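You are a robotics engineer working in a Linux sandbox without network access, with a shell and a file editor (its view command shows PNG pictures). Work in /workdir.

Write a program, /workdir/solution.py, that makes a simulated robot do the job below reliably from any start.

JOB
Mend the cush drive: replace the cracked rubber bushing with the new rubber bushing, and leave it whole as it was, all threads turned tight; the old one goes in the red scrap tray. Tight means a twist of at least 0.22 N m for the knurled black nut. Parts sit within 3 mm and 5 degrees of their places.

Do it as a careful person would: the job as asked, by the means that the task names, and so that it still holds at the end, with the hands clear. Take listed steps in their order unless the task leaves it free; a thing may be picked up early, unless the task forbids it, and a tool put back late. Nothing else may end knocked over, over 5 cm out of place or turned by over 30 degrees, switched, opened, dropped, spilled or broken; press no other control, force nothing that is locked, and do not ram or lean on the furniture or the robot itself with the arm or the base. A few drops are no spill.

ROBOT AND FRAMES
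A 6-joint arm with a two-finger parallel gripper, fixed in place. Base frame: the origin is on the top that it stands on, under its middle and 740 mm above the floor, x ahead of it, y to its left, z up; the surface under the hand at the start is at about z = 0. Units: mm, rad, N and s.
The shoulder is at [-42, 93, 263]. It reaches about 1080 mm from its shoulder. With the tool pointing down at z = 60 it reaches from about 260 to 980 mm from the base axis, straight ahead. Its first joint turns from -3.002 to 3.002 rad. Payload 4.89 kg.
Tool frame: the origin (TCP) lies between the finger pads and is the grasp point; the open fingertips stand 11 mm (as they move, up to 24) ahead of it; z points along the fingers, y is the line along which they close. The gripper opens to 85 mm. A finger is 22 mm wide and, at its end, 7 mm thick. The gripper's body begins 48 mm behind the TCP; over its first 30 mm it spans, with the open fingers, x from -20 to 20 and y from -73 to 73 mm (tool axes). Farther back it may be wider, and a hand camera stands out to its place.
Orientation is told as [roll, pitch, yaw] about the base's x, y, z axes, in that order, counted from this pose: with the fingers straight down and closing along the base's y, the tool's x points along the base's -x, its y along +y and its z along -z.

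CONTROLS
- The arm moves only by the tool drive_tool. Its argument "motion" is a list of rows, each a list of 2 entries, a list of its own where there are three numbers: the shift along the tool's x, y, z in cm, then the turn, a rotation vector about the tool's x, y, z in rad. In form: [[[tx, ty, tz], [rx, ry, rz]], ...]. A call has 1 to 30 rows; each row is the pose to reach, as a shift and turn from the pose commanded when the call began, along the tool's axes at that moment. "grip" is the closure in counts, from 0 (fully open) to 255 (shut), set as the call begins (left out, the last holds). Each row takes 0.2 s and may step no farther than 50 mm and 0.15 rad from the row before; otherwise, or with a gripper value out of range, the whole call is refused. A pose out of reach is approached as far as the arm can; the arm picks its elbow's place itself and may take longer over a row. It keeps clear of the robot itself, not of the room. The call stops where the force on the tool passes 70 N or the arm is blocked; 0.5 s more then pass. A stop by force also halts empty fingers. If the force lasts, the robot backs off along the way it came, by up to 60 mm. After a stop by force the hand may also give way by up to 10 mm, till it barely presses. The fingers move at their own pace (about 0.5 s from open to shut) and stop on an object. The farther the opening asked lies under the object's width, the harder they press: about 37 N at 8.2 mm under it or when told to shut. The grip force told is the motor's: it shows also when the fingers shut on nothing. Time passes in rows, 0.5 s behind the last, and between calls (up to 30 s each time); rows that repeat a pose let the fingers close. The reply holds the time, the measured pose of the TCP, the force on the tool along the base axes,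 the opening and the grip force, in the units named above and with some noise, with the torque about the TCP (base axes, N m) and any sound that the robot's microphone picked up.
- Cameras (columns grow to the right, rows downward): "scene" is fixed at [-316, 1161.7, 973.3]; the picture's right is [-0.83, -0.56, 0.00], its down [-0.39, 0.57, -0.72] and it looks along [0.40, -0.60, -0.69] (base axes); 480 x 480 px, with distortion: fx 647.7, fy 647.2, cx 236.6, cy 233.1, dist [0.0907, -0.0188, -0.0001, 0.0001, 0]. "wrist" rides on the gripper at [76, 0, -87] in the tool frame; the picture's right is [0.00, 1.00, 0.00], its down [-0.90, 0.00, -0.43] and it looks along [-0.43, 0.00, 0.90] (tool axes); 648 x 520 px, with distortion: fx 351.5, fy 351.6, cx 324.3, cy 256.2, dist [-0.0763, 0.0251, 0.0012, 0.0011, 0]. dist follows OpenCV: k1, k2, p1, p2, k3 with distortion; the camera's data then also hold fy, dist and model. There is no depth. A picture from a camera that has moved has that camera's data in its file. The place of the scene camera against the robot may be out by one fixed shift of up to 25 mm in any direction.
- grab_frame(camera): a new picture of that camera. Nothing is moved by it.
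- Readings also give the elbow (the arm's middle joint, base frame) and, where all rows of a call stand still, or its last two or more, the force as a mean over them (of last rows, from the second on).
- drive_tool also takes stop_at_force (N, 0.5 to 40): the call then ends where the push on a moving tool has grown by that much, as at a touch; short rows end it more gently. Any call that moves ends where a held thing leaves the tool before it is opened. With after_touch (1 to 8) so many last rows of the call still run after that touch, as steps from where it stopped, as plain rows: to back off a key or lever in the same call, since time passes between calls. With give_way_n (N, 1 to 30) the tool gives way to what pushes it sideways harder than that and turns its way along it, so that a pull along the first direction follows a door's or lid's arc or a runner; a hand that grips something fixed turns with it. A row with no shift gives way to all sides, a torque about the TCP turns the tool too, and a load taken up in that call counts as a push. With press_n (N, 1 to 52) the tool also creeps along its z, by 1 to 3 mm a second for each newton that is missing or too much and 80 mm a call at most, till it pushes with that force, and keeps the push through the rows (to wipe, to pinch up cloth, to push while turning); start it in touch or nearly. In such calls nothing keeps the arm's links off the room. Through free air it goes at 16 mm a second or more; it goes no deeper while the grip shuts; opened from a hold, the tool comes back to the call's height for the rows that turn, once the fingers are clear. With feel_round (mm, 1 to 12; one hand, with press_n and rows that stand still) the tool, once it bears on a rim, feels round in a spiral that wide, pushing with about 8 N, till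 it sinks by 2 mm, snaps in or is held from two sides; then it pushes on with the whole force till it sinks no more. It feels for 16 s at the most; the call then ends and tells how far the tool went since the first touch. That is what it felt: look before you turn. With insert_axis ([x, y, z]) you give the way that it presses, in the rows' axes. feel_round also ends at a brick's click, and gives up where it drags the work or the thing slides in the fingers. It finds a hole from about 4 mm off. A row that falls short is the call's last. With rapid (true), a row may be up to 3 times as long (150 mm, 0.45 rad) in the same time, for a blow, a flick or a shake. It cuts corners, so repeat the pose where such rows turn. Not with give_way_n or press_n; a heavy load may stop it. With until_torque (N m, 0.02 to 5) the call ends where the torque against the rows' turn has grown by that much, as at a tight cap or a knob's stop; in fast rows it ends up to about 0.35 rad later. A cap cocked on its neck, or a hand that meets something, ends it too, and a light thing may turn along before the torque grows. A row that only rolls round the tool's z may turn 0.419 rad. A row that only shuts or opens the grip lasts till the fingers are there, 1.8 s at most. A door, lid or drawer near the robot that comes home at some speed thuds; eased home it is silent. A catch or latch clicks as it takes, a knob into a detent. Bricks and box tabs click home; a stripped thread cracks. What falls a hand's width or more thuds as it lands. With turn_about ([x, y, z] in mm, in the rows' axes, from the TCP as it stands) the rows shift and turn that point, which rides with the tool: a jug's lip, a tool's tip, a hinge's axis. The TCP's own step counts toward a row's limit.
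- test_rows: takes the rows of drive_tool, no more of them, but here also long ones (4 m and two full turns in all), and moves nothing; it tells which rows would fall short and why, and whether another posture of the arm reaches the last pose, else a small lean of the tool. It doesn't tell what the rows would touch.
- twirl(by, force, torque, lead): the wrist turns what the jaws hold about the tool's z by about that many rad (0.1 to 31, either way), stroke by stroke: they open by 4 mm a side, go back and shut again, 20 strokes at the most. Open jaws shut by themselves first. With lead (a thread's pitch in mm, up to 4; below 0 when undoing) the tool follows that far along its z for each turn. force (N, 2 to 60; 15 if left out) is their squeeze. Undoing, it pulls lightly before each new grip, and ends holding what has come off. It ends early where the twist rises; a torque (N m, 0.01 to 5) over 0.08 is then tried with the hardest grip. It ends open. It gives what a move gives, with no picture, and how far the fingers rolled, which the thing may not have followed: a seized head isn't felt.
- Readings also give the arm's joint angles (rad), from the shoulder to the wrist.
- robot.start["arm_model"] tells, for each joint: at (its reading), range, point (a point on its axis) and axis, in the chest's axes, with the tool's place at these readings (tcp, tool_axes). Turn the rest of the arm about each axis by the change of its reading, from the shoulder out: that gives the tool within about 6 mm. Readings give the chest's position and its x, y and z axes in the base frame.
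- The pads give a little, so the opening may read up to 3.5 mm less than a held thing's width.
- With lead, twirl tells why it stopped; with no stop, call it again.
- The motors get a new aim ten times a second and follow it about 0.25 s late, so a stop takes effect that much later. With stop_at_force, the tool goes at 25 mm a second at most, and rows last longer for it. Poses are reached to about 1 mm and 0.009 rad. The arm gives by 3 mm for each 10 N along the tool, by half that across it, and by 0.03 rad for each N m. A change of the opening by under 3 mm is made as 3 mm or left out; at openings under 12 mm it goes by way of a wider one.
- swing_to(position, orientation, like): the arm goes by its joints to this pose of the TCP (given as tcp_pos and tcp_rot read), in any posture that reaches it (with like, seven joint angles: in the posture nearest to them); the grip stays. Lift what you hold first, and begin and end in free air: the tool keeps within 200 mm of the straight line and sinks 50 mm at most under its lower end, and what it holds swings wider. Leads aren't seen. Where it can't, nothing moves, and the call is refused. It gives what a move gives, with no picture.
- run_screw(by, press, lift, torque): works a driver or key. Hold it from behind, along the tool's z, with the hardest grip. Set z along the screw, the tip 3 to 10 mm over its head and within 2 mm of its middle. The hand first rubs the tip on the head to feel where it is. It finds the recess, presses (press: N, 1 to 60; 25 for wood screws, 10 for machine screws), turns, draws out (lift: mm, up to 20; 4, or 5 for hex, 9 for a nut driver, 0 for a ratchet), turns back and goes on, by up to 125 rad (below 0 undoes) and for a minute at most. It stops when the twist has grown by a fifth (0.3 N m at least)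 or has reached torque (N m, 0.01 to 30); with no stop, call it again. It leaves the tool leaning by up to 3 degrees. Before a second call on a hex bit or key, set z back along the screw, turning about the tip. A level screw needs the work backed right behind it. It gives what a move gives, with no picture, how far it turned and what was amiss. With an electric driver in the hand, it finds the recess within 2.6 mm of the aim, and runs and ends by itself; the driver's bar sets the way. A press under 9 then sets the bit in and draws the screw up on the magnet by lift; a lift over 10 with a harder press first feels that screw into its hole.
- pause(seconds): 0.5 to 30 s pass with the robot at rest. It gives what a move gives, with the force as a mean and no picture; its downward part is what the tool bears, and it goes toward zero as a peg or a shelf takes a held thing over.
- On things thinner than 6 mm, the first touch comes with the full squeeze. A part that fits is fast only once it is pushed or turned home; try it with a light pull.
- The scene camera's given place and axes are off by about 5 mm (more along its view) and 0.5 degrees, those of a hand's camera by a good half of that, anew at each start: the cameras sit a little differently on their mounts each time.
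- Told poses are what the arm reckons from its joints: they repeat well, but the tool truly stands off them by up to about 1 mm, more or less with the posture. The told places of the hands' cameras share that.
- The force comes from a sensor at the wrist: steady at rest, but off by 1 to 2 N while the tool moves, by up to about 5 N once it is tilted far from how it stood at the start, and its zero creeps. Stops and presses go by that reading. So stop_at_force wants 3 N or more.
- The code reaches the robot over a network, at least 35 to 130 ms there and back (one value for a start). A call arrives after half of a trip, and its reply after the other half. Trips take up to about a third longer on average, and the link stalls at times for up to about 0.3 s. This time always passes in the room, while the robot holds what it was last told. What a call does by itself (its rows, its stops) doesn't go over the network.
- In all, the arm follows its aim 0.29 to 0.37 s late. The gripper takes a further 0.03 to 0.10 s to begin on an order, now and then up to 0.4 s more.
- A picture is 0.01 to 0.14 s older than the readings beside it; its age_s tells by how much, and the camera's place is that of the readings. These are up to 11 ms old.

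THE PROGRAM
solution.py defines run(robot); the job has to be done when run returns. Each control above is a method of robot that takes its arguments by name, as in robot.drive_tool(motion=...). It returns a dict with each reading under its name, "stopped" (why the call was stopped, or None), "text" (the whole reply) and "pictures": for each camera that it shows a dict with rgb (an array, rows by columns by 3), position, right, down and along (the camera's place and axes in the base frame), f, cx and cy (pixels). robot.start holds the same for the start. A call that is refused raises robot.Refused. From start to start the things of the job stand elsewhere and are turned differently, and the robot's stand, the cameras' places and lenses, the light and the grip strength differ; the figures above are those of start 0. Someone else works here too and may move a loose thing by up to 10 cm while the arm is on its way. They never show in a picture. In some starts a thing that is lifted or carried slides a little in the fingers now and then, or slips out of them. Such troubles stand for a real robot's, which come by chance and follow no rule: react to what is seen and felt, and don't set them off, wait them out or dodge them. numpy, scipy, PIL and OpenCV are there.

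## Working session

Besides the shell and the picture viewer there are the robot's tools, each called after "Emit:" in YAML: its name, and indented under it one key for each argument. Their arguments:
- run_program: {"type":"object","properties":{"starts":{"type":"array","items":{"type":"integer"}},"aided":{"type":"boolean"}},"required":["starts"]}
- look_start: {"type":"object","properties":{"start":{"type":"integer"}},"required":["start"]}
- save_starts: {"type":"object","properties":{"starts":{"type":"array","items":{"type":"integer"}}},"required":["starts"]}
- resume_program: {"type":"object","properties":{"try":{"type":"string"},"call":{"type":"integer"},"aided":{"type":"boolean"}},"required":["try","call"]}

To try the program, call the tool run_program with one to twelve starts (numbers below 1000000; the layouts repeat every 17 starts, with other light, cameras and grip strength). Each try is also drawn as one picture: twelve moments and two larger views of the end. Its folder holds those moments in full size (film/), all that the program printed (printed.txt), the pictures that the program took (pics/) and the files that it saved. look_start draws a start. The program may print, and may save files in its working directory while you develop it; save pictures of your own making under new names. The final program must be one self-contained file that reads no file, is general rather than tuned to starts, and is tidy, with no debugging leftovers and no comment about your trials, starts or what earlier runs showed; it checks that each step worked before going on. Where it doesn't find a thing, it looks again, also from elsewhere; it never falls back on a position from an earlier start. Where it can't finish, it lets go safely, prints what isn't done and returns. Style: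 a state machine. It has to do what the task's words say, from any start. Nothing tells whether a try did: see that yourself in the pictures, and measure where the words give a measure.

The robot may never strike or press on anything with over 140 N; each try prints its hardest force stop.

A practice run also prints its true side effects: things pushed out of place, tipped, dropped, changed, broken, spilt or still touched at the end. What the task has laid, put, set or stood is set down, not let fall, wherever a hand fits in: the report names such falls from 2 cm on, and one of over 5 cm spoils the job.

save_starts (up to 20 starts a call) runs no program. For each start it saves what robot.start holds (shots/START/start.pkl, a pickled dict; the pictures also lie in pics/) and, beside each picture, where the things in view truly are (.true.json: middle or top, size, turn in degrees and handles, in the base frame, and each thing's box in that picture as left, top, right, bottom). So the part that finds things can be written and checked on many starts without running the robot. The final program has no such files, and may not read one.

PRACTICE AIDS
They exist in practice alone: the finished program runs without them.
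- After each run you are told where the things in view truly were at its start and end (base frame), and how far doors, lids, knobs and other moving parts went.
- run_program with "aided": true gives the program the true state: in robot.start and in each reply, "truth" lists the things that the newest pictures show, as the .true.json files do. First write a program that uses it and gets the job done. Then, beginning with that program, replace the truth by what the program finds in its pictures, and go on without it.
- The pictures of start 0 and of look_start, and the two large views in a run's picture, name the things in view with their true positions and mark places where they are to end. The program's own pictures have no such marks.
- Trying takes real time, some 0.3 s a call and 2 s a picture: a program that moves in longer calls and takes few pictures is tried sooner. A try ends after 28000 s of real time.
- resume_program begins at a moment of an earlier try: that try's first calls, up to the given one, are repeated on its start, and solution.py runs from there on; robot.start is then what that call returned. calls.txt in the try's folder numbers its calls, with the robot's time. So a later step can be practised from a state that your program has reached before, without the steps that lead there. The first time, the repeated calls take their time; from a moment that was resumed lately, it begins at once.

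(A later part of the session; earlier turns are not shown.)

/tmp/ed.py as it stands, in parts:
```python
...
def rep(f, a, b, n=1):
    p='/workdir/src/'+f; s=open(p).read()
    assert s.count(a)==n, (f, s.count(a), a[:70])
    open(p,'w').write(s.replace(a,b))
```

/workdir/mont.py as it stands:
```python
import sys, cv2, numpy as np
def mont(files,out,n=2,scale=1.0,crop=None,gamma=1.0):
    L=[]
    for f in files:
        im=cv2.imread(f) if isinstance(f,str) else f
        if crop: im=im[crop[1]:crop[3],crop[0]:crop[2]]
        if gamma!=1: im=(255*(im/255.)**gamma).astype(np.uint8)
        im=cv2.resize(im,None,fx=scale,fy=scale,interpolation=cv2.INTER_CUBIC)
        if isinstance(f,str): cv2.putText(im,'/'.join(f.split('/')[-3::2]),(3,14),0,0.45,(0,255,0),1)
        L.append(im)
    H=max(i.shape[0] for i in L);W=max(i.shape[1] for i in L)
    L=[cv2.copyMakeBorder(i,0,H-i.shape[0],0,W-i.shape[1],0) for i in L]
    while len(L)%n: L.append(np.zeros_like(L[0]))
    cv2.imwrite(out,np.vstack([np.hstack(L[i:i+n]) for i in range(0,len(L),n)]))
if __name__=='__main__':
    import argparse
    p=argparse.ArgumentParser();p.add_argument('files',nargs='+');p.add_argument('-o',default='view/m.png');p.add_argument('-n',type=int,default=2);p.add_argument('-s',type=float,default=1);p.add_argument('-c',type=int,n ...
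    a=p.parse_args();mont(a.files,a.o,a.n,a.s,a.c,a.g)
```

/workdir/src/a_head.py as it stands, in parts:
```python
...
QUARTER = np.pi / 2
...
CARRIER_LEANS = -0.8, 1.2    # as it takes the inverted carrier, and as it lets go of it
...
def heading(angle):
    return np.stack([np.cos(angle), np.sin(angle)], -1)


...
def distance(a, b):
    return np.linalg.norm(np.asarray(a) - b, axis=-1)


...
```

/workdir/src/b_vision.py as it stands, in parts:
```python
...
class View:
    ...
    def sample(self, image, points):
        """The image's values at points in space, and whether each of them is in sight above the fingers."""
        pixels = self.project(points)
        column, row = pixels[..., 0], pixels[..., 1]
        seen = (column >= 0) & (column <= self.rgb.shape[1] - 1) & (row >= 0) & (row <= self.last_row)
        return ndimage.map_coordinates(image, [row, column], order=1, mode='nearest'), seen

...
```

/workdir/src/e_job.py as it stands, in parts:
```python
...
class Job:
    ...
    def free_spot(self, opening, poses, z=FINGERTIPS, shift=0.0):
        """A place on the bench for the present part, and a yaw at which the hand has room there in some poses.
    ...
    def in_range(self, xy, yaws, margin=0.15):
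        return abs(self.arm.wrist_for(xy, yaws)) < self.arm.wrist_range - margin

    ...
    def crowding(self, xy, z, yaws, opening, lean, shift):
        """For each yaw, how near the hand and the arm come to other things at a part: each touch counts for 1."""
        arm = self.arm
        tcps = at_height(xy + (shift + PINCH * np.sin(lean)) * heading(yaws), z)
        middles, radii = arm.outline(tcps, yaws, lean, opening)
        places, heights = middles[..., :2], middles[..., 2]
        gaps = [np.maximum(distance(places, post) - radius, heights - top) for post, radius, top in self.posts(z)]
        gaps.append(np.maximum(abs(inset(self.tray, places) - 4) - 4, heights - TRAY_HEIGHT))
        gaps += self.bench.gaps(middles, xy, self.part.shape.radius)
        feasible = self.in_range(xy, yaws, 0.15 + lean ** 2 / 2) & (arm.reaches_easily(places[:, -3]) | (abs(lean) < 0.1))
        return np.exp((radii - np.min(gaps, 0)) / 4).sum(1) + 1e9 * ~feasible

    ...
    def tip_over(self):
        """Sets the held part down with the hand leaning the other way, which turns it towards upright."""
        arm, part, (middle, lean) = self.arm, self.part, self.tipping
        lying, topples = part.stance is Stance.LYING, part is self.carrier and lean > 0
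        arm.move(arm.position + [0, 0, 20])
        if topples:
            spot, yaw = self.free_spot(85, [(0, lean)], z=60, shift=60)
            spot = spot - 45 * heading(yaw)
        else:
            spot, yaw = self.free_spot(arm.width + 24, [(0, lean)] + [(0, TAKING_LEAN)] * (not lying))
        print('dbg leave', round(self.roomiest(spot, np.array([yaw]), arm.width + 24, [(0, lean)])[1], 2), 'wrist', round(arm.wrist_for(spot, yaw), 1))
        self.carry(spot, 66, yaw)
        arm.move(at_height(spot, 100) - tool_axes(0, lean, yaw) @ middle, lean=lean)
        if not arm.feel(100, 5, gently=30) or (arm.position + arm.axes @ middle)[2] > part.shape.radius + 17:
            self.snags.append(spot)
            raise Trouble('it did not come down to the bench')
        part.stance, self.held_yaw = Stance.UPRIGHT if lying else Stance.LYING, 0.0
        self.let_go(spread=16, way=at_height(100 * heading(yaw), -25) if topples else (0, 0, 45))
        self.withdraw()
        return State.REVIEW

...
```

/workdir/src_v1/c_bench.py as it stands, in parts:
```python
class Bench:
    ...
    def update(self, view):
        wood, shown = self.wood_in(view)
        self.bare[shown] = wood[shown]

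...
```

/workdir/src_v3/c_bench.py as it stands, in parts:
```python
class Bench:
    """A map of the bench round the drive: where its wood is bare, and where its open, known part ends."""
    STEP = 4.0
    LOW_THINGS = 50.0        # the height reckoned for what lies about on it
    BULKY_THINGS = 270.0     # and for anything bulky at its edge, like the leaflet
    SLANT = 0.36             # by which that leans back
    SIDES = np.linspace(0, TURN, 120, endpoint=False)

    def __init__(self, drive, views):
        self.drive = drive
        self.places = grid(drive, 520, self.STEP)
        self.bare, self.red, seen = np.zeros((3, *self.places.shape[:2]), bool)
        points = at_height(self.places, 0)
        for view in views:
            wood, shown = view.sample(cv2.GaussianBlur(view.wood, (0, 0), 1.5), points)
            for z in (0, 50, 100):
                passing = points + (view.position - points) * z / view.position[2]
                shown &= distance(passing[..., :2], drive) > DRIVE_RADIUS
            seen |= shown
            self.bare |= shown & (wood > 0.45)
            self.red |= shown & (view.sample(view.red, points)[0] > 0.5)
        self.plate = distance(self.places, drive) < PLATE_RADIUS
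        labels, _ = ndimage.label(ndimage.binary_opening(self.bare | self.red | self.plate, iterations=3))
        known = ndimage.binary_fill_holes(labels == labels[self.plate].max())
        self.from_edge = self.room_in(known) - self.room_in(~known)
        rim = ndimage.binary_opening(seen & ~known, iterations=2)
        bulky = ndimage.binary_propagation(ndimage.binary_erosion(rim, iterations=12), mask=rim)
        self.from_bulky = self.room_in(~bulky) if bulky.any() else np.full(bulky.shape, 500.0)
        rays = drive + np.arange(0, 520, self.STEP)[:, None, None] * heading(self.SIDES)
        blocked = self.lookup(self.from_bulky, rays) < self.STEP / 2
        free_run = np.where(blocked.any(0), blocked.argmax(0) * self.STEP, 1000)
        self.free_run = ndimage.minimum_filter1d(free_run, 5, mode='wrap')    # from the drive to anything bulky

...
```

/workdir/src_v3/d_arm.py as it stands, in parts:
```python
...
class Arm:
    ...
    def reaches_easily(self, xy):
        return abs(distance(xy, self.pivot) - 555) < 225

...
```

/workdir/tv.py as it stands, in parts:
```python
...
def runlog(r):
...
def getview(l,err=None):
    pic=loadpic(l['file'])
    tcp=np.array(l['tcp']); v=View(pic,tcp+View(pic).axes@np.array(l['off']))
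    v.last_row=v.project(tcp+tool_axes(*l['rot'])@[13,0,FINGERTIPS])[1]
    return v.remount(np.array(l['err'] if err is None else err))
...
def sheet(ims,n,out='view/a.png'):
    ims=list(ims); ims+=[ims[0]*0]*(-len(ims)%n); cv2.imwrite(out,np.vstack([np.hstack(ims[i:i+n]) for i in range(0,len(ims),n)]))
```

```bash
cd /workdir && awk '/== TAKE_BY_THE_PINS/{p=1} /== REVIEW/{p=0} p' runs/042_start60/trace.txt | grep -v "dbg pins" | cut -c1-230 | tail -32; awk '/== TAKE_BY_THE_PINS/{p=1} /== REVIEW/{p=0} p' runs/042_start29/trace.txt | grep -v "dbg pins" | cut -c1-170; python3 /tmp/a8.py 042
```

```text
  238 t405.8 2r  p[447.2,-463.1,96.1] r[0.0,0.001,-2.925] q1.8 F[-0.3,0.1,-0.6] T-0.01 w85.3  
  239 t406.9 2r {'grip': 0} p[447.3,-463.2,95.9] r[0.0,0.001,-2.925] q1.8 F[-0.33,0.11,-0.36] T0.0 w85.3  
  240 t408.0 2r  p[447.2,-463.1,136.5] r[0.0,0.001,-2.925] q1.8 F[-0.4,0.2,-0.3] T-0.01 w85.3  
  241 t409.1 2r  p[447.0,-463.1,183.9] r[0.0,0.001,-2.925] q1.8 F[-0.3,-0.1,-0.1] T0.01 w85.3  
== TAKE_BY_THE_PINS sprocket carrier (after call 263)
  264 t439.7 2r {'grip': 0} p[429.6,-451.2,339.9] r[-0.004,-0.002,3.068] q2.1 F[-0.08,0.17,-0.01] T0.0 w85.3  
  265 t441.8 7r  p[422.2,-469.4,178.7] r[-0.004,-0.002,3.068] q2.1 F[0.1,0.4,0.3] T0.01 w85.3  
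  266 PIC
dbg leaning 0.082 0.055 [ 421.6 -469.3   38.7] 2.0 10 centre [ 420.9 -469.4   17.7]
  267 t443.3 2r  p[421.9,-469.5,183.8] r[-0.004,-0.002,3.068] q2.1 F[-0.1,0.3,-0.1] T0.01 w85.3  
  268 t444.8 4r  p[456.4,-461.6,184.0] r[-0.003,-0.003,-2.927] q1.8 F[-0.5,0.0,0.3] T0.0 w85.3  
  269 t447.1 8r  p[456.1,-462.0,106.2] r[0.005,-0.834,-2.929] q2.3 F[0.1,1.1,-0.2] T0.16 w85.3  
  270 t452.0 15r {'stop_at_force': 5} p[454.4,-462.4,31.6] r[0.003,-0.833,-2.929] q2.3 F[0.9,1.1,-0.2] T0.11 w85.3 TOUCH 
  271 t453.0 1r {'stop_at_force': 20} p[453.3,-462.4,39.0] r[0.003,-0.833,-2.929] q2.3 F[0.8,1.0,-0.3] T0.13 w85.3  
  272 t454.3 2r {'grip': 255} p[453.7,-462.0,39.0] r[0.004,-0.836,-2.928] q2.3 F[1.24,1.52,0.05] T0.13 w71.3  
  273 t458.6 2r {'stop_at_force': 25} p[453.6,-462.5,128.6] r[0.0,-0.833,-2.927] q2.3 F[0.6,1.1,-5.3] T0.14 w71.3  
-- sprocket carrier HAND INVERTED [ 421.  -469.4] foot 0.0 yaw -168 goal HOME tries 3 (after call 273)
== TIP_OVER sprocket carrier (after call 273)
  274 t460.9 8r  p[453.8,-462.8,149.8] r[0.004,-0.002,-2.925] q1.8 F[-0.7,-0.2,-4.8] T0.02 w71.3  
dbg leave 0.57 wrist -1.8
  275 t465.7 20r  p[487.4,-275.6,252.6] r[-0.002,0.003,-2.676] q1.8 F[-0.4,-0.2,-4.9] T0.03 w71.3  
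  276 t470.5 20r  p[520.6,-97.0,174.1] r[-0.002,-0.003,-2.332] q1.8 F[-0.1,-0.3,-4.6] T0.02 w71.3  
  277 t473.2 10r  p[520.5,-97.4,173.8] r[-0.002,0.002,1.256] q-1.8 F[0.0,0.1,-4.6] T0.01 w71.3  
  278 t476.1 11r  p[531.4,-65.2,120.2] r[0.003,1.197,1.255] q-0.8 F[-0.4,0.2,-5.4] T0.11 w71.3  
  279 t478.9 17r {'stop_at_force': 5} p[531.2,-64.7,77.6] r[-0.007,1.202,1.253] q-0.8 F[0.0,-0.3,-5.8] T0.02 w71.3 TOUCH 
  280 t480.2 2r {'grip': 0} p[531.0,-65.0,78.3] r[-0.009,1.204,1.251] q-0.8 F[0.31,0.72,-2.17] T0.02 w85.3  
  281 t481.8 4r  p[556.0,20.2,56.6] r[-0.009,1.209,1.244] q-0.6 F[0.2,-0.1,-0.7] T0.0 w85.3 stopped in row 4: the force on the tool passed its limit at 70 N (the readings are from after the stop); the commanded pose is now the mea
TIP_OVER (sprocket carrier): stopped in row 4: the force on the tool passed its limit at 70 N (the readings are from after the stop); the commanded pose is now the measured one
== RECOVER sprocket carrier (after call 281)
  282 t482.9 2r {'grip': 0} p[556.0,20.1,56.7] r[-0.007,1.21,1.246] q-0.6 F[0.18,-0.15,-0.9] T0.02 w85.3  ['the wrist leant on something,up to 30 N','hardest press of base,trunk or arm so far: 35 N']
  283 t484.0 2r  p[556.2,19.7,96.5] r[-0.012,1.209,1.243] q-0.6 F[-0.2,-0.1,-1.1] T0.03 w85.3  ['the wrist leant on something,up to 27 N','hardest press of base,trunk or arm so far: 35 N']
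  284 t487.0 11r  p[556.7,20.2,184.2] r[-0.005,-0.002,1.246] q-1.5 F[-0.3,0.0,0.0] T0.02 w85.3  ['hardest press of base,trunk or arm so far: 35 N']
== TAKE_BY_THE_PINS sprocket carrier (after call 421)
  422 t655.7 2r {'grip': 0} p[605.1,-235.9,339.4] r[-0.001,-0.002,-2.733] q2.1 F[-0.4,-0.3,-0.12] T0.01 w85.2  
  423 t657.4 5r  p[603.2,-208.8,194.5] r[-0.001,-0.002,-2.733] q2.1 F[-0.7,-0.1,1.0] T0.01 w85.2  
  424 PIC ([614.0, -227.0, 32.0], 44.0, 163)
dbg leaning 0.119 0.093 [ 610.3 -222.8   52. ] 13.4 117 centre [ 612.5 -227.1   31.5]
  425 t659.6 6r  p[603.2,-208.8,194.6] r[-0.003,0.002,-0.794] q0.2 F[-0.3,-0.3,-0.3] T0.03 w85.2  
  426 t660.7 2r  p[579.8,-186.0,184.3] r[-0.003,0.002,-0.78] q0.2 F[-1.3,-0.2,0.0] T0.02 w85.2  
  427 t662.0 3r  p[580.4,-185.8,111.3] r[-0.07,-0.216,-0.782] q0.2 F[-0.8,-0.3,0.5] T0.05 w85.2  
  428 t667.4 15r {'stop_at_force': 5} p[589.1,-202.3,33.3] r[-0.065,-0.222,-0.784] q0.2 F[-1.2,0.1,1.2] T0.04 w85.2 TOUCH 
  429 t668.4 1r {'stop_at_force': 20} p[588.1,-201.0,39.6] r[-0.066,-0.222,-0.784] q0.2 F[-0.1,0.0,0.2] T0.0 w85.2  
  430 t669.7 2r {'grip': 255} p[588.4,-200.9,40.2] r[-0.064,-0.222,-0.782] q0.2 F[-0.45,0.33,0.71] T0.04 w71.2  
  431 t674.0 2r {'stop_at_force': 25} p[587.9,-201.0,129.6] r[-0.066,-0.223,-0.782] q0.2 F[-0.9,0.2,-4.3] T0.03 w71.2  
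-- sprocket carrier HAND INVERTED [ 609.8 -222.5] foot 0.0 yaw 105 goal HOME tries 1 (after call 431)
== TIP_OVER sprocket carrier (after call 431)
  432 t675.4 3r  p[588.0,-200.6,149.3] r[-0.002,-0.003,-0.787] q0.2 F[-0.4,0.6,-5.0] T-0.02 w71.2  
dbg leave 0.07 wrist 1.3
  433 t678.4 11r  p[510.0,-120.4,174.0] r[0.003,0.004,-0.74] q0.2 F[-0.1,0.5,-5.3] T0.0 w71.2  
  434 t679.9 4r  p[510.5,-120.3,173.8] r[0.003,0.0,-1.826] q1.3 F[-0.9,0.1,-4.2] T0.01 w71.2  
  435 t681.2 3r  p[519.7,-88.9,116.2] r[0.003,0.0,-1.826] q1.3 F[0.4,-0.4,-3.8] T0.02 w71.2  
  436 t685.6 17r {'stop_at_force': 5} p[519.2,-89.5,41.9] r[0.003,-0.002,-1.826] q1.3 F[-0.3,0.3,-3.8] T0.0 w71.2 TOUCH 
  437 t686.9 2r {'grip': 0} p[519.5,-89.7,41.3] r[0.003,-0.002,-1.826] q1.3 F[0.04,0.28,-0.55] T0.02 w85.2  
  438 t688.0 2r  p[519.2,-89.5,86.0] r[0.003,-0.002,-1.826] q1.3 F[-0.2,-0.7,0.0] T0.01 w85.2  
  439 t689.1 2r {'grip': 0} p[519.3,-89.5,86.0] r[0.003,-0.002,-1.826] q1.3 F[-0.34,-0.87,-0.15] T0.02 w85.2  
  440 t690.2 2r  p[519.3,-89.5,126.1] r[0.003,-0.002,-1.826] q1.3 F[-0.3,-0.3,0.2] T0.0 w85.2  
  441 t691.5 3r  p[519.7,-89.7,183.5] r[0.003,-0.002,-1.826] q1.3 F[-0.3,-0.3,-0.2] T0.01 w85.2  
== TAKE_BY_THE_PINS sprocket carrier (after call 470)
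  471 t735.0 2r {'grip': 0} p[501.1,-137.5,339.6] r[0.0,-0.003,-2.69] q2.1 F[-0.61,0.01,-0.04] T0.02 w85.2  
  472 t737.1 7r  p[510.8,-121.9,177.3] r[0.0,-0.003,-2.69] q2.1 F[0.0,-0.4,1.3] T0.03 w85.2  
  473 PIC
dbg leaning 0.074 0.047 [ 511.8 -119.5   37.8] 1.6 31 centre [ 511.3 -119.8   16.8]
  474 t738.5 2r  p[510.5,-121.7,183.3] r[0.0,-0.003,-2.69] q2.1 F[-0.2,-0.4,-0.1] T0.01 w85.2  
  475 t741.4 11r  p[510.7,-121.6,183.0] r[0.003,-0.002,1.379] q-1.9 F[-0.9,-0.4,0.1] T0.01 w85.2  
  476 t742.5 2r  p[505.8,-151.3,184.0] r[0.004,-0.003,1.321] q-1.9 F[-0.3,0.9,-0.1] T0.01 w85.2  
  477 t744.6 7r  p[505.5,-151.4,105.7] r[0.021,-0.777,1.321] q-2.4 F[1.1,-0.7,0.3] T0.16 w85.2  
  478 t747.7 15r {'stop_at_force': 5} p[505.1,-151.6,55.6] r[0.021,-0.773,1.321] q-2.4 F[-0.2,0.7,1.7] T-0.03 w85.2 TOUCH 
  479 t748.7 1r {'stop_at_force': 20} p[505.2,-151.8,63.0] r[0.021,-0.775,1.321] q-2.4 F[0.8,0.2,-0.8] T0.09 w85.2  
  480 t750.4 2r {'grip': 255} p[505.1,-152.6,66.0] r[0.023,-0.786,1.319] q-2.4 F[0.48,-1.44,7.13] T0.15 w0.0  
TAKE_BY_THE_PINS (sprocket carrier): the fingers missed it
== RECOVER sprocket carrier (after call 480)
  481 t752.5 2r {'grip': 231} p[504.8,-152.2,66.5] r[0.023,-0.783,1.318] q-2.4 F[0.79,-0.24,-0.37] T0.13 w7.9  
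  482 t753.6 2r  p[505.0,-152.6,107.0] r[0.023,-0.783,1.318] q-2.4 F[0.5,-1.4,-2.0] T0.11 w7.9  
  483 t755.9 8r  p[505.0,-152.4,184.6] r[0.0,-0.004,1.318] q-1.9 F[-0.4,-0.1,0.1] T0.0 w7.9  
== TAKE_BY_THE_PINS sprocket carrier (after call 512)
  513 t797.9 2r {'grip': 0} p[490.6,-138.0,339.5] r[-0.002,-0.004,-2.705] q2.1 F[-1.09,-0.09,0.51] T0.02 w85.2  
  514 t800.0 7r  p[488.4,-107.6,176.3] r[0.0,-0.002,-2.705] q2.2 F[-1.1,-0.1,0.7] T0.02 w85.2  
  515 PIC ([490.0, -106.0, 21.0], -22.0, 180)
dbg leaning 0.077 0.051 [ 489.6 -106.2   37.1] 1.8 14 centre [ 488.9 -106.4   16.1]
  516 t801.4 2r  p[488.2,-107.4,183.5] r[0.0,-0.002,-2.705] q2.2 F[-0.4,0.4,0.3] T0.01 w85.2  
  517 t804.3 11r  p[488.3,-107.3,183.3] r[0.004,0.0,1.239] q-1.8 F[-0.1,0.3,-0.1] T0.0 w85.2  
  518 t805.4 2r  p[479.8,-136.5,184.4] r[-0.003,0.0,1.169] q-1.8 F[-0.2,-0.1,-0.3] T0.01 w85.2  
  519 t807.8 8r  p[479.6,-137.2,105.7] r[0.031,-0.78,1.166] q-2.3 F[0.5,-0.3,-0.5] T0.1 w85.2  
  520 t812.6 15r {'stop_at_force': 5} p[477.8,-137.4,31.9] r[0.032,-0.778,1.166] q-2.3 F[0.8,0.0,-0.5] T0.09 w85.2 TOUCH 
  521 t813.5 1r {'stop_at_force': 20} p[477.5,-137.3,39.2] r[0.032,-0.778,1.166] q-2.3 F[0.4,0.4,-0.1] T0.07 w85.2  
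  522 t815.5 2r {'grip': 255} p[477.4,-137.4,39.5] r[0.027,-0.777,1.171] q-2.3 F[0.14,0.78,-0.04] T0.06 w71.2  
  523 t819.8 2r {'stop_at_force': 25} p[477.3,-137.3,129.2] r[0.033,-0.777,1.166] q-2.3 F[0.7,0.1,-5.1] T0.1 w71.2  
-- sprocket carrier HAND INVERTED [ 488.6 -106.5] foot 0.0 yaw -105 goal HOME tries 4 (after call 523)
== TIP_OVER sprocket carrier (after call 523)
  524 t821.9 7r  p[477.2,-137.2,149.8] r[0.004,-0.003,1.167] q-1.8 F[-0.6,-0.1,-4.6] T0.0 w71.2  
dbg leave 125.08 wrist 1.0
  525 t825.5 14r  p[629.3,-116.2,174.2] r[-0.002,0.002,1.363] q-1.8 F[-1.5,0.0,-4.9] T-0.01 w71.2  
  526 t827.8 8r  p[629.1,-116.2,174.0] r[0.0,0.0,-1.45] q1.0 F[-1.2,0.1,-4.5] T0.0 w71.2  
  527 t830.7 11r  p[632.5,-150.9,121.0] r[0.007,1.194,-1.445] q0.3 F[-0.3,-0.2,-4.8] T-0.03 w71.2  
  528 t833.3 17r {'stop_at_force': 5} p[632.5,-150.6,82.3] r[-0.01,1.199,-1.459] q0.3 F[0.8,-0.7,-4.7] T0.11 w71.2 TOUCH 
  529 t834.6 2r {'grip': 0} p[632.6,-151.0,82.7] r[-0.01,1.199,-1.459] q0.3 F[0.6,-1.18,-2.39] T0.09 w85.2  
  530 t836.1 4r  p[644.5,-249.8,57.8] r[-0.012,1.197,-1.472] q0.3 F[0.1,-0.7,-0.6] T0.01 w85.2  
  531 t837.2 2r {'grip': 0} p[644.5,-249.7,57.7] r[-0.011,1.197,-1.47] q0.3 F[0.2,-0.59,-0.72] T0.01 w85.2  
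  532 t838.3 2r  p[644.4,-249.5,97.7] r[-0.011,1.197,-1.47] q0.3 F[0.2,-0.6,-0.8] T0.01 w85.2  
  533 t841.2 11r  p[644.4,-249.7,184.5] r[-0.003,0.005,-1.47] q0.9 F[-1.4,0.5,0.6] T0.0 w85.2  
== TAKE_BY_THE_PINS sprocket carrier (after call 600)
  601 t938.1 2r {'grip': 0} p[687.6,-250.0,338.8] r[0.0,-0.005,-2.68] q2.1 F[-1.35,0.61,0.59] T0.0 w85.2  
  602 t940.2 7r  p[702.9,-226.1,177.9] r[0.0,-0.002,-2.679] q2.1 F[-0.9,0.0,1.5] T0.01 w85.2  
  603 PIC
dbg leaning 0.081 0.048 [ 704.1 -224.2   38.8] 1.8 -1 centre [ 703.4 -224.2   17.8]
  604 t941.6 2r  p[703.1,-226.1,183.6] r[0.0,-0.002,-2.679] q2.1 F[-0.9,0.4,0.5] T0.0 w85.2  
  605 t944.7 12r  p[703.3,-226.1,183.4] r[0.003,0.0,1.487] q-2.0 F[-0.6,0.0,0.8] T0.0 w85.2  
  606 t945.8 2r  p[703.7,-257.6,183.2] r[0.005,0.0,1.45] q-2.0 F[-1.0,0.3,0.3] T0.02 w85.2  
  607 t948.1 8r  p[703.6,-257.4,106.9] r[0.044,-0.798,1.445] q-2.4 F[0.2,0.6,-0.2] T0.03 w85.2  
  608 t953.1 15r {'stop_at_force': 5} p[701.8,-258.0,32.1] r[0.044,-0.798,1.445] q-2.4 F[1.1,-0.4,0.2] T0.08 w85.2 TOUCH 
  609 t954.1 1r {'stop_at_force': 20} p[701.1,-257.8,39.4] r[0.043,-0.798,1.447] q-2.4 F[0.2,0.5,-0.1] T0.04 w85.2  
  610 t956.0 2r {'grip': 255} p[701.4,-258.1,40.2] r[0.035,-0.798,1.459] q-2.4 F[0.43,0.63,1.98] T0.17 w71.2  
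  611 t960.3 2r {'stop_at_force': 25} p[701.1,-257.8,129.7] r[0.038,-0.799,1.455] q-2.4 F[0.7,0.2,-5.4] T0.08 w70.8  
-- sprocket carrier HAND INVERTED [ 703.2 -224.6] foot 0.0 yaw -84 goal HOME tries 1 (after call 611)
== TIP_OVER sprocket carrier (after call 611)
  612 t962.8 8r  p[701.4,-258.0,150.1] r[0.0,-0.002,1.454] q-2.0 F[-0.6,1.1,-4.0] T0.01 w70.8  
dbg leave 2.06 wrist -1.6
  613 t964.0 2r  p[701.5,-257.8,158.0] r[0.0,0.0,1.454] q-2.0 F[-0.2,0.0,-4.9] T-0.01 w70.8  
  614 t965.3 3r  p[701.4,-257.6,157.7] r[-0.002,-0.002,0.998] q-1.6 F[-0.8,0.2,-4.6] T0.01 w70.8  
  615 t969.4 17r  p[519.4,-177.3,174.0] r[-0.002,0.0,0.934] q-1.6 F[0.0,0.3,-4.5] T0.0 w70.8  
  616 t970.8 11r  p[526.5,-167.3,156.1] r[-0.002,0.417,0.934] q-1.3 F[-1.8,-0.7,2.1] T0.03 w0.0 stopped in row 4: the held thing left the tool; the commanded pose is now 
TIP_OVER (sprocket carrier): the part slipped out of the fingers
== RECOVER sprocket carrier (after call 616)
  617 t972.1 2r {'grip': 231} p[526.5,-167.3,156.2] r[0.0,0.417,0.934] q-1.3 F[-2.04,-0.19,2.12] T0.05 w7.9  
  618 t973.2 2r  p[526.7,-167.3,196.6] r[-0.002,0.417,0.934] q-1.3 F[-0.8,-0.5,0.8] T-0.02 w7.9  
  619 t974.9 5r  p[527.0,-167.3,197.3] r[-0.002,0.004,0.936] q-1.6 F[-0.9,-0.1,0.8] T0.0 w7.9  
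== TAKE_BY_THE_PINS sprocket carrier (after call 735)
  736 t1141.9 2r {'grip': 0} p[637.9,-192.3,339.2] r[-0.005,-0.004,-2.635] q2.1 F[-0.41,0.55,0.51] T0.0 w85.2  
  737 t1144.0 7r  p[665.1,-184.3,177.3] r[-0.005,-0.004,-2.635] q2.1 F[0.1,0.4,0.6] T0.01 w85.2  
  738 PIC ([668.0, -185.0, 21.0], -82.0, 180)
dbg leaning 0.084 0.046 [ 668.  -184.    38.1] 2.1 47 centre [ 667.5 -184.5   17.1]
  739 t1145.4 2r  p[664.8,-184.2,183.7] r[-0.005,-0.004,-2.635] q2.1 F[-0.4,0.1,0.2] T0.0 w85.2  
  740 t1147.7 8r  p[664.7,-184.1,183.8] r[0.0,0.003,0.183] q-0.7 F[0.2,0.7,0.2] T-0.02 w85.2  
  741 t1148.8 2r  p[636.5,-185.8,183.8] r[0.0,0.002,0.155] q-0.7 F[0.5,0.6,1.1] T0.01 w85.2  
  742 t1150.9 7r  p[636.2,-186.8,106.8] r[-0.035,-0.773,0.157] q-0.7 F[1.1,0.2,0.4] T0.06 w85.2  
  743 t1156.0 15r {'stop_at_force': 5} p[634.3,-188.0,31.7] r[-0.033,-0.771,0.157] q-0.7 F[0.4,0.8,1.2] T0.03 w85.2 TOUCH 
  744 t1157.0 1r {'stop_at_force': 20} p[634.2,-188.6,39.0] r[-0.035,-0.771,0.157] q-0.7 F[1.1,0.8,-0.3] T-0.02 w85.2  
  745 t1158.9 2r {'grip': 255} p[634.9,-188.3,39.4] r[-0.031,-0.771,0.154] q-0.7 F[0.86,-0.76,0.56] T-0.03 w71.2  
  746 t1163.2 2r {'stop_at_force': 25} p[634.7,-187.8,128.3] r[-0.035,-0.771,0.157] q-0.7 F[0.9,0.6,-5.2] T-0.01 w71.2  
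-- sprocket carrier HAND INVERTED [ 666.8 -184.5] foot 0.0 yaw -32 goal HOME tries 1 (after call 746)
== TIP_OVER sprocket carrier (after call 746)
  747 t1165.3 7r  p[634.2,-187.5,148.5] r[0.002,-0.002,0.154] q-0.7 F[-0.9,0.4,-5.1] T0.01 w71.2  
dbg leave 3.12 wrist 2.0
  748 t1168.5 12r  p[553.6,-96.4,173.8] r[0.0,-0.002,0.236] q-0.7 F[0.9,0.3,-5.2] T-0.01 w71.2  
  749 t1170.8 8r  p[553.5,-96.3,173.5] r[-0.002,0.0,-2.463] q2.0 F[0.7,0.5,-4.5] T-0.01 w71.2  
  750 t1173.8 11r  p[527.1,-118.2,121.8] r[0.002,1.194,-2.457] q1.1 F[2.4,0.0,-5.1] T0.28 w71.2  
  751 t1176.6 17r {'stop_at_force': 5} p[526.7,-118.2,79.0] r[0.002,1.197,-2.457] q1.1 F[2.2,0.1,-4.9] T0.22 w71.2 TOUCH 
  752 t1178.1 2r {'grip': 0} p[527.2,-117.8,79.5] r[0.002,1.197,-2.457] q1.1 F[1.26,-0.2,-2.16] T0.11 w85.2  
  753 t1179.6 4r  p[448.9,-180.5,55.3] r[0.002,1.199,-2.458] q0.6 F[1.8,-0.1,-0.3] T0.23 w85.2  
  754 t1180.7 2r {'grip': 0} p[448.9,-180.4,55.3] r[0.002,1.199,-2.458] q0.6 F[1.92,0.09,-0.24] T0.21 w85.2  
  755 t1181.8 2r  p[448.6,-180.3,96.2] r[0.002,1.197,-2.457] q0.6 F[1.3,-0.4,-0.5] T0.21 w85.2  
  756 t1184.8 11r  p[448.7,-180.7,183.6] r[0.004,0.004,-2.459] q1.7 F[0.6,0.9,0.3] T-0.01 w85.2  
042_start29 red scrap [209, -16, 15] by 3 calls 149 164 PICK_UP tcp [83, -195, 56] yaw 105 lean 0.002 w 43.9 
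042_start29 red scrap [209, -19, 15] by 12 calls 244 259 PICK_UP tcp [81, -220, 57] yaw 179 lean 0.0 w 58.0 
042_start60 red scrap [210, -15, 15] by 8 calls 142 157 PICK_UP tcp [26, -194, 57] yaw -105 lean -0.002 w 44.0 
```

```bash
cd /workdir && cat > /tmp/v3.py <<'E'
import sys; sys.path.insert(0,'/workdir')
from tv import *
def benchmap(r,n0,pts=(),S=1.5):
    L=runlog(r); ls=[l for l in L.values() if l['state']=='REVIEW' and l['n']<n0][-6:]
    views=[getview(l) for l in ls]; drive=np.array(ls[0]['axle']); b=Bench(drive,views)
    im=np.zeros((*b.bare.shape,3),np.uint8); im[b.bare]=(60,90,130); im[b.from_edge<0]+=np.uint8(40); im[b.from_bulky==0]=(255,200,200); im[b.red]=(0,0,255)
    im=cv2.resize(im,None,fx=3,fy=3,interpolation=0)
    px=lambda xy: tuple(int(v) for v in ((np.array(xy)-b.places[0,0])/4*3)[::-1])
    T={}
    for l in L.values(): T.update(l['T'])
    t=T['leaflet']; c=np.array(t['centre'][:2]); u=heading(np.radians(t['yaw'])); n=heading(np.radians(t['yaw'])+QUARTER)
    cv2.polylines(im,[np.array([px(c+a*210*u+k*96*n) for a,k in ((1,1),(1,-1),(-1,-1),(-1,1))])],True,(0,255,0),1)
    cv2.polylines(im,[np.array([px(drive+min(f,700)*heading(s)) for f,s in zip(b.free_run,b.SIDES)])],True,(0,255,255),1)
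    cv2.circle(im,px(drive),60,(0,255,255),1); cv2.circle(im,px((0,0)),50,(255,0,255),2)
    for p,rad in pts: cv2.circle(im,px(p),int(rad*.75),(255,0,0),2)
    return im,b
if __name__=='__main__':
    a,_=benchmap('042_start60',264,[((531,-65),10),((556,20),10),((627,233),50)])
    c,_=benchmap('042_start29',471,[((511,-120),69)])
    sheet([a,c],2)
E
python3 /tmp/v3.py
```

```text
(no output)
```

View /workdir/view/a.png

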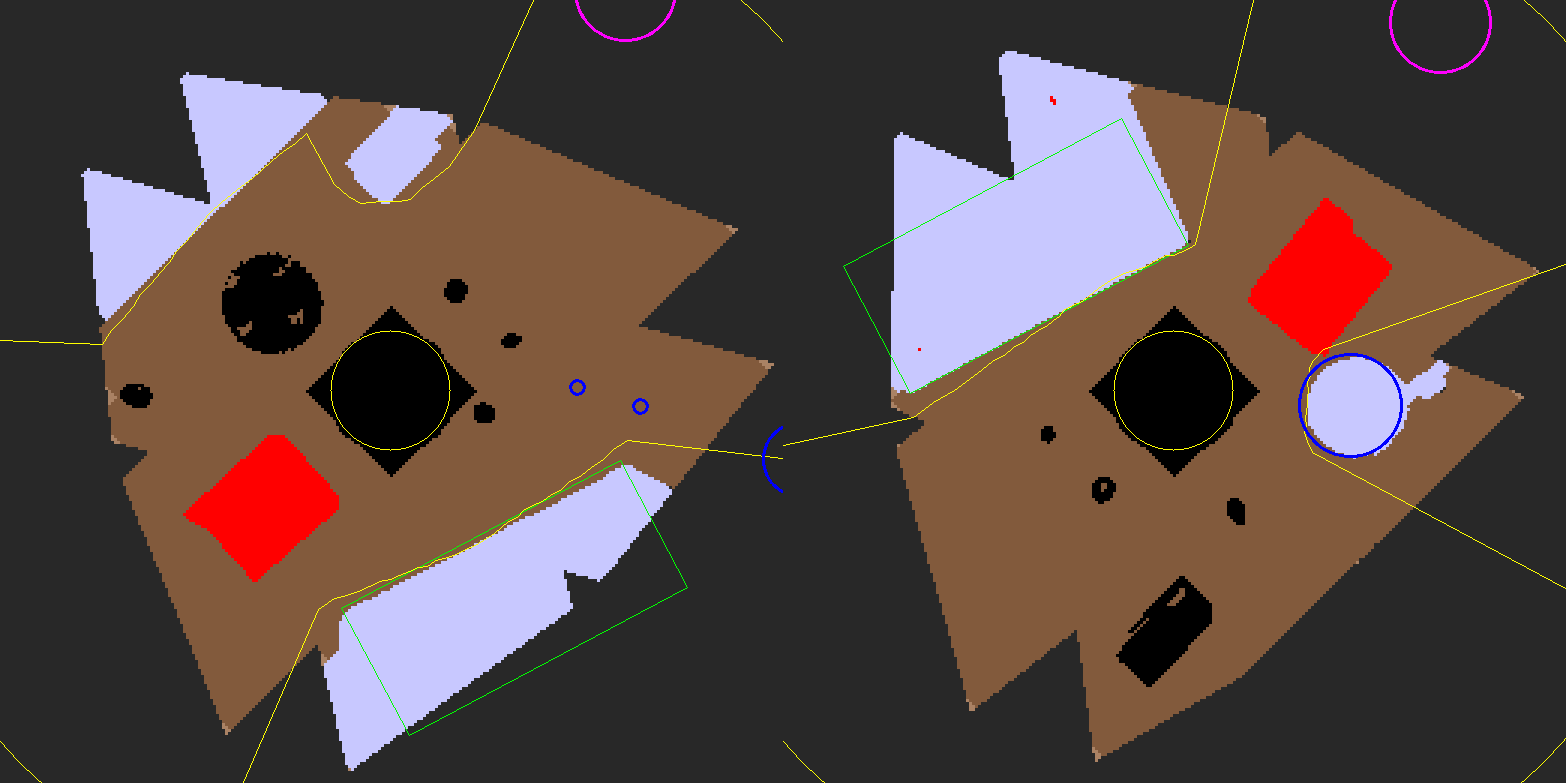

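View /workdir/runs/042_start60/film.png

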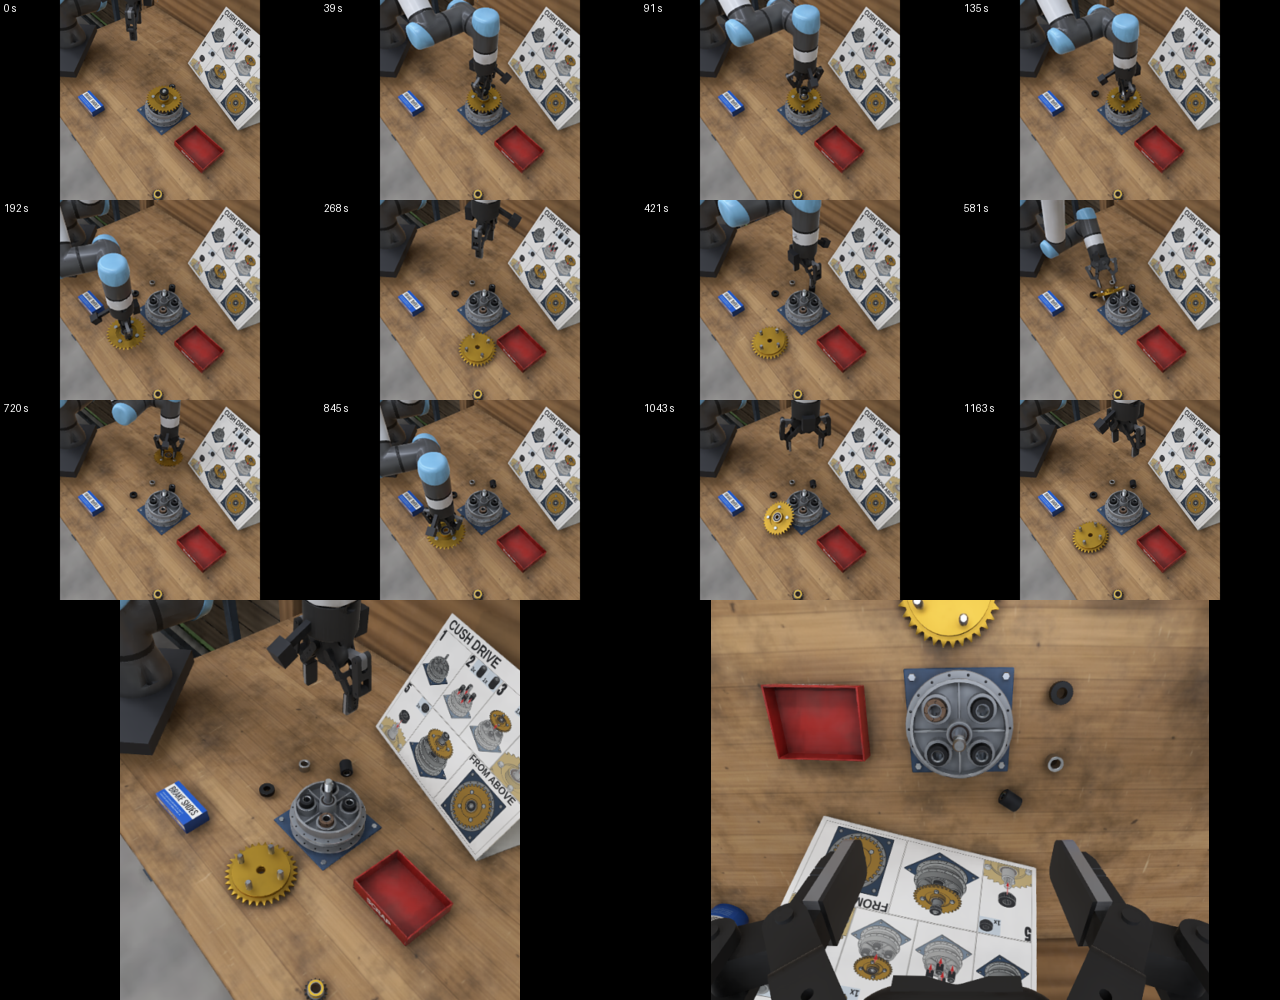

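```bash
cd /tmp && cat > e6.py <<'E'
from ed import rep
rep('c_bench.py','''        self.bare, self.red, seen = np.zeros((3, *self.places.shape[:2]), bool)
''','''        self.bare, self.red, gold, seen = np.zeros((4, *self.places.shape[:2]), bool)
''')
rep('c_bench.py','''            self.red |= shown & (view.sample(view.red, points)[0] > 0.5)
''','''            self.red |= shown & (view.sample(view.red, points)[0] > 0.5)
            gold |= shown & (view.sample(view.gold, points)[0] > 0.5)
''')
rep('c_bench.py','self.bare | self.red | self.plate, iterations=3','self.bare | self.red | gold | self.plate, iterations=3')
rep('c_bench.py','ndimage.binary_propagation(ndimage.binary_erosion(rim, iterations=12), mask=rim)','ndimage.binary_propagation(rim & (self.from_edge < -60), mask=rim)')
rep('e_job.py','''        feasible = self.in_range(xy, yaws, 0.15 + lean ** 2 / 2) & (arm.reaches_easily(places[:, -3]) | (abs(lean) < 0.1))
''','''        wrists = places[:, -3]
        may_lean = arm.reaches_easily(wrists) & (distance(wrists, self.axle) < self.bench.OPEN_TO)
        feasible = self.in_range(xy, yaws, 0.15 + lean ** 2 / 2) & (may_lean | (abs(lean) < 0.1))
''')
rep('c_bench.py','''    SLANT = 0.36             # by which that leans back
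''','''    SLANT = 0.36             # by which that leans back
    OPEN_TO = 380.0          # farther from the drive there may be walls that no picture shows
''')
rep('e_job.py','''            spot = spot - 45 * heading(yaw)
        else:
''','''            spot = spot - 45 * heading(yaw)
        elif part is self.carrier:
            spot, yaw = self.free_spot(85, [(0, 0), (0, CARRIER_LEANS[0])], z=38, shift=-22)
        else:
''')
E
python3 e6.py; cd /workdir; cat > /tmp/v4.py <<'E'
import sys; sys.path.insert(0,'/tmp')
from v3 import *
ims=[benchmap(r,n)[0] for r,n in (('042_start60',264),('042_start29',471),('042_start29',601),('040_start33',300),('040_start37',300),('040_start39',300),('040_start44',300),('040_start47',300),('038_start31',300),('038_start35',300),('038_start40',300),('038_start45',300))]
sheet([cv2.resize(i,(440,440),interpolation=cv2.INTER_AREA) for i in ims],4)
E
python3 /tmp/v4.py
```

```text
(no output)
```

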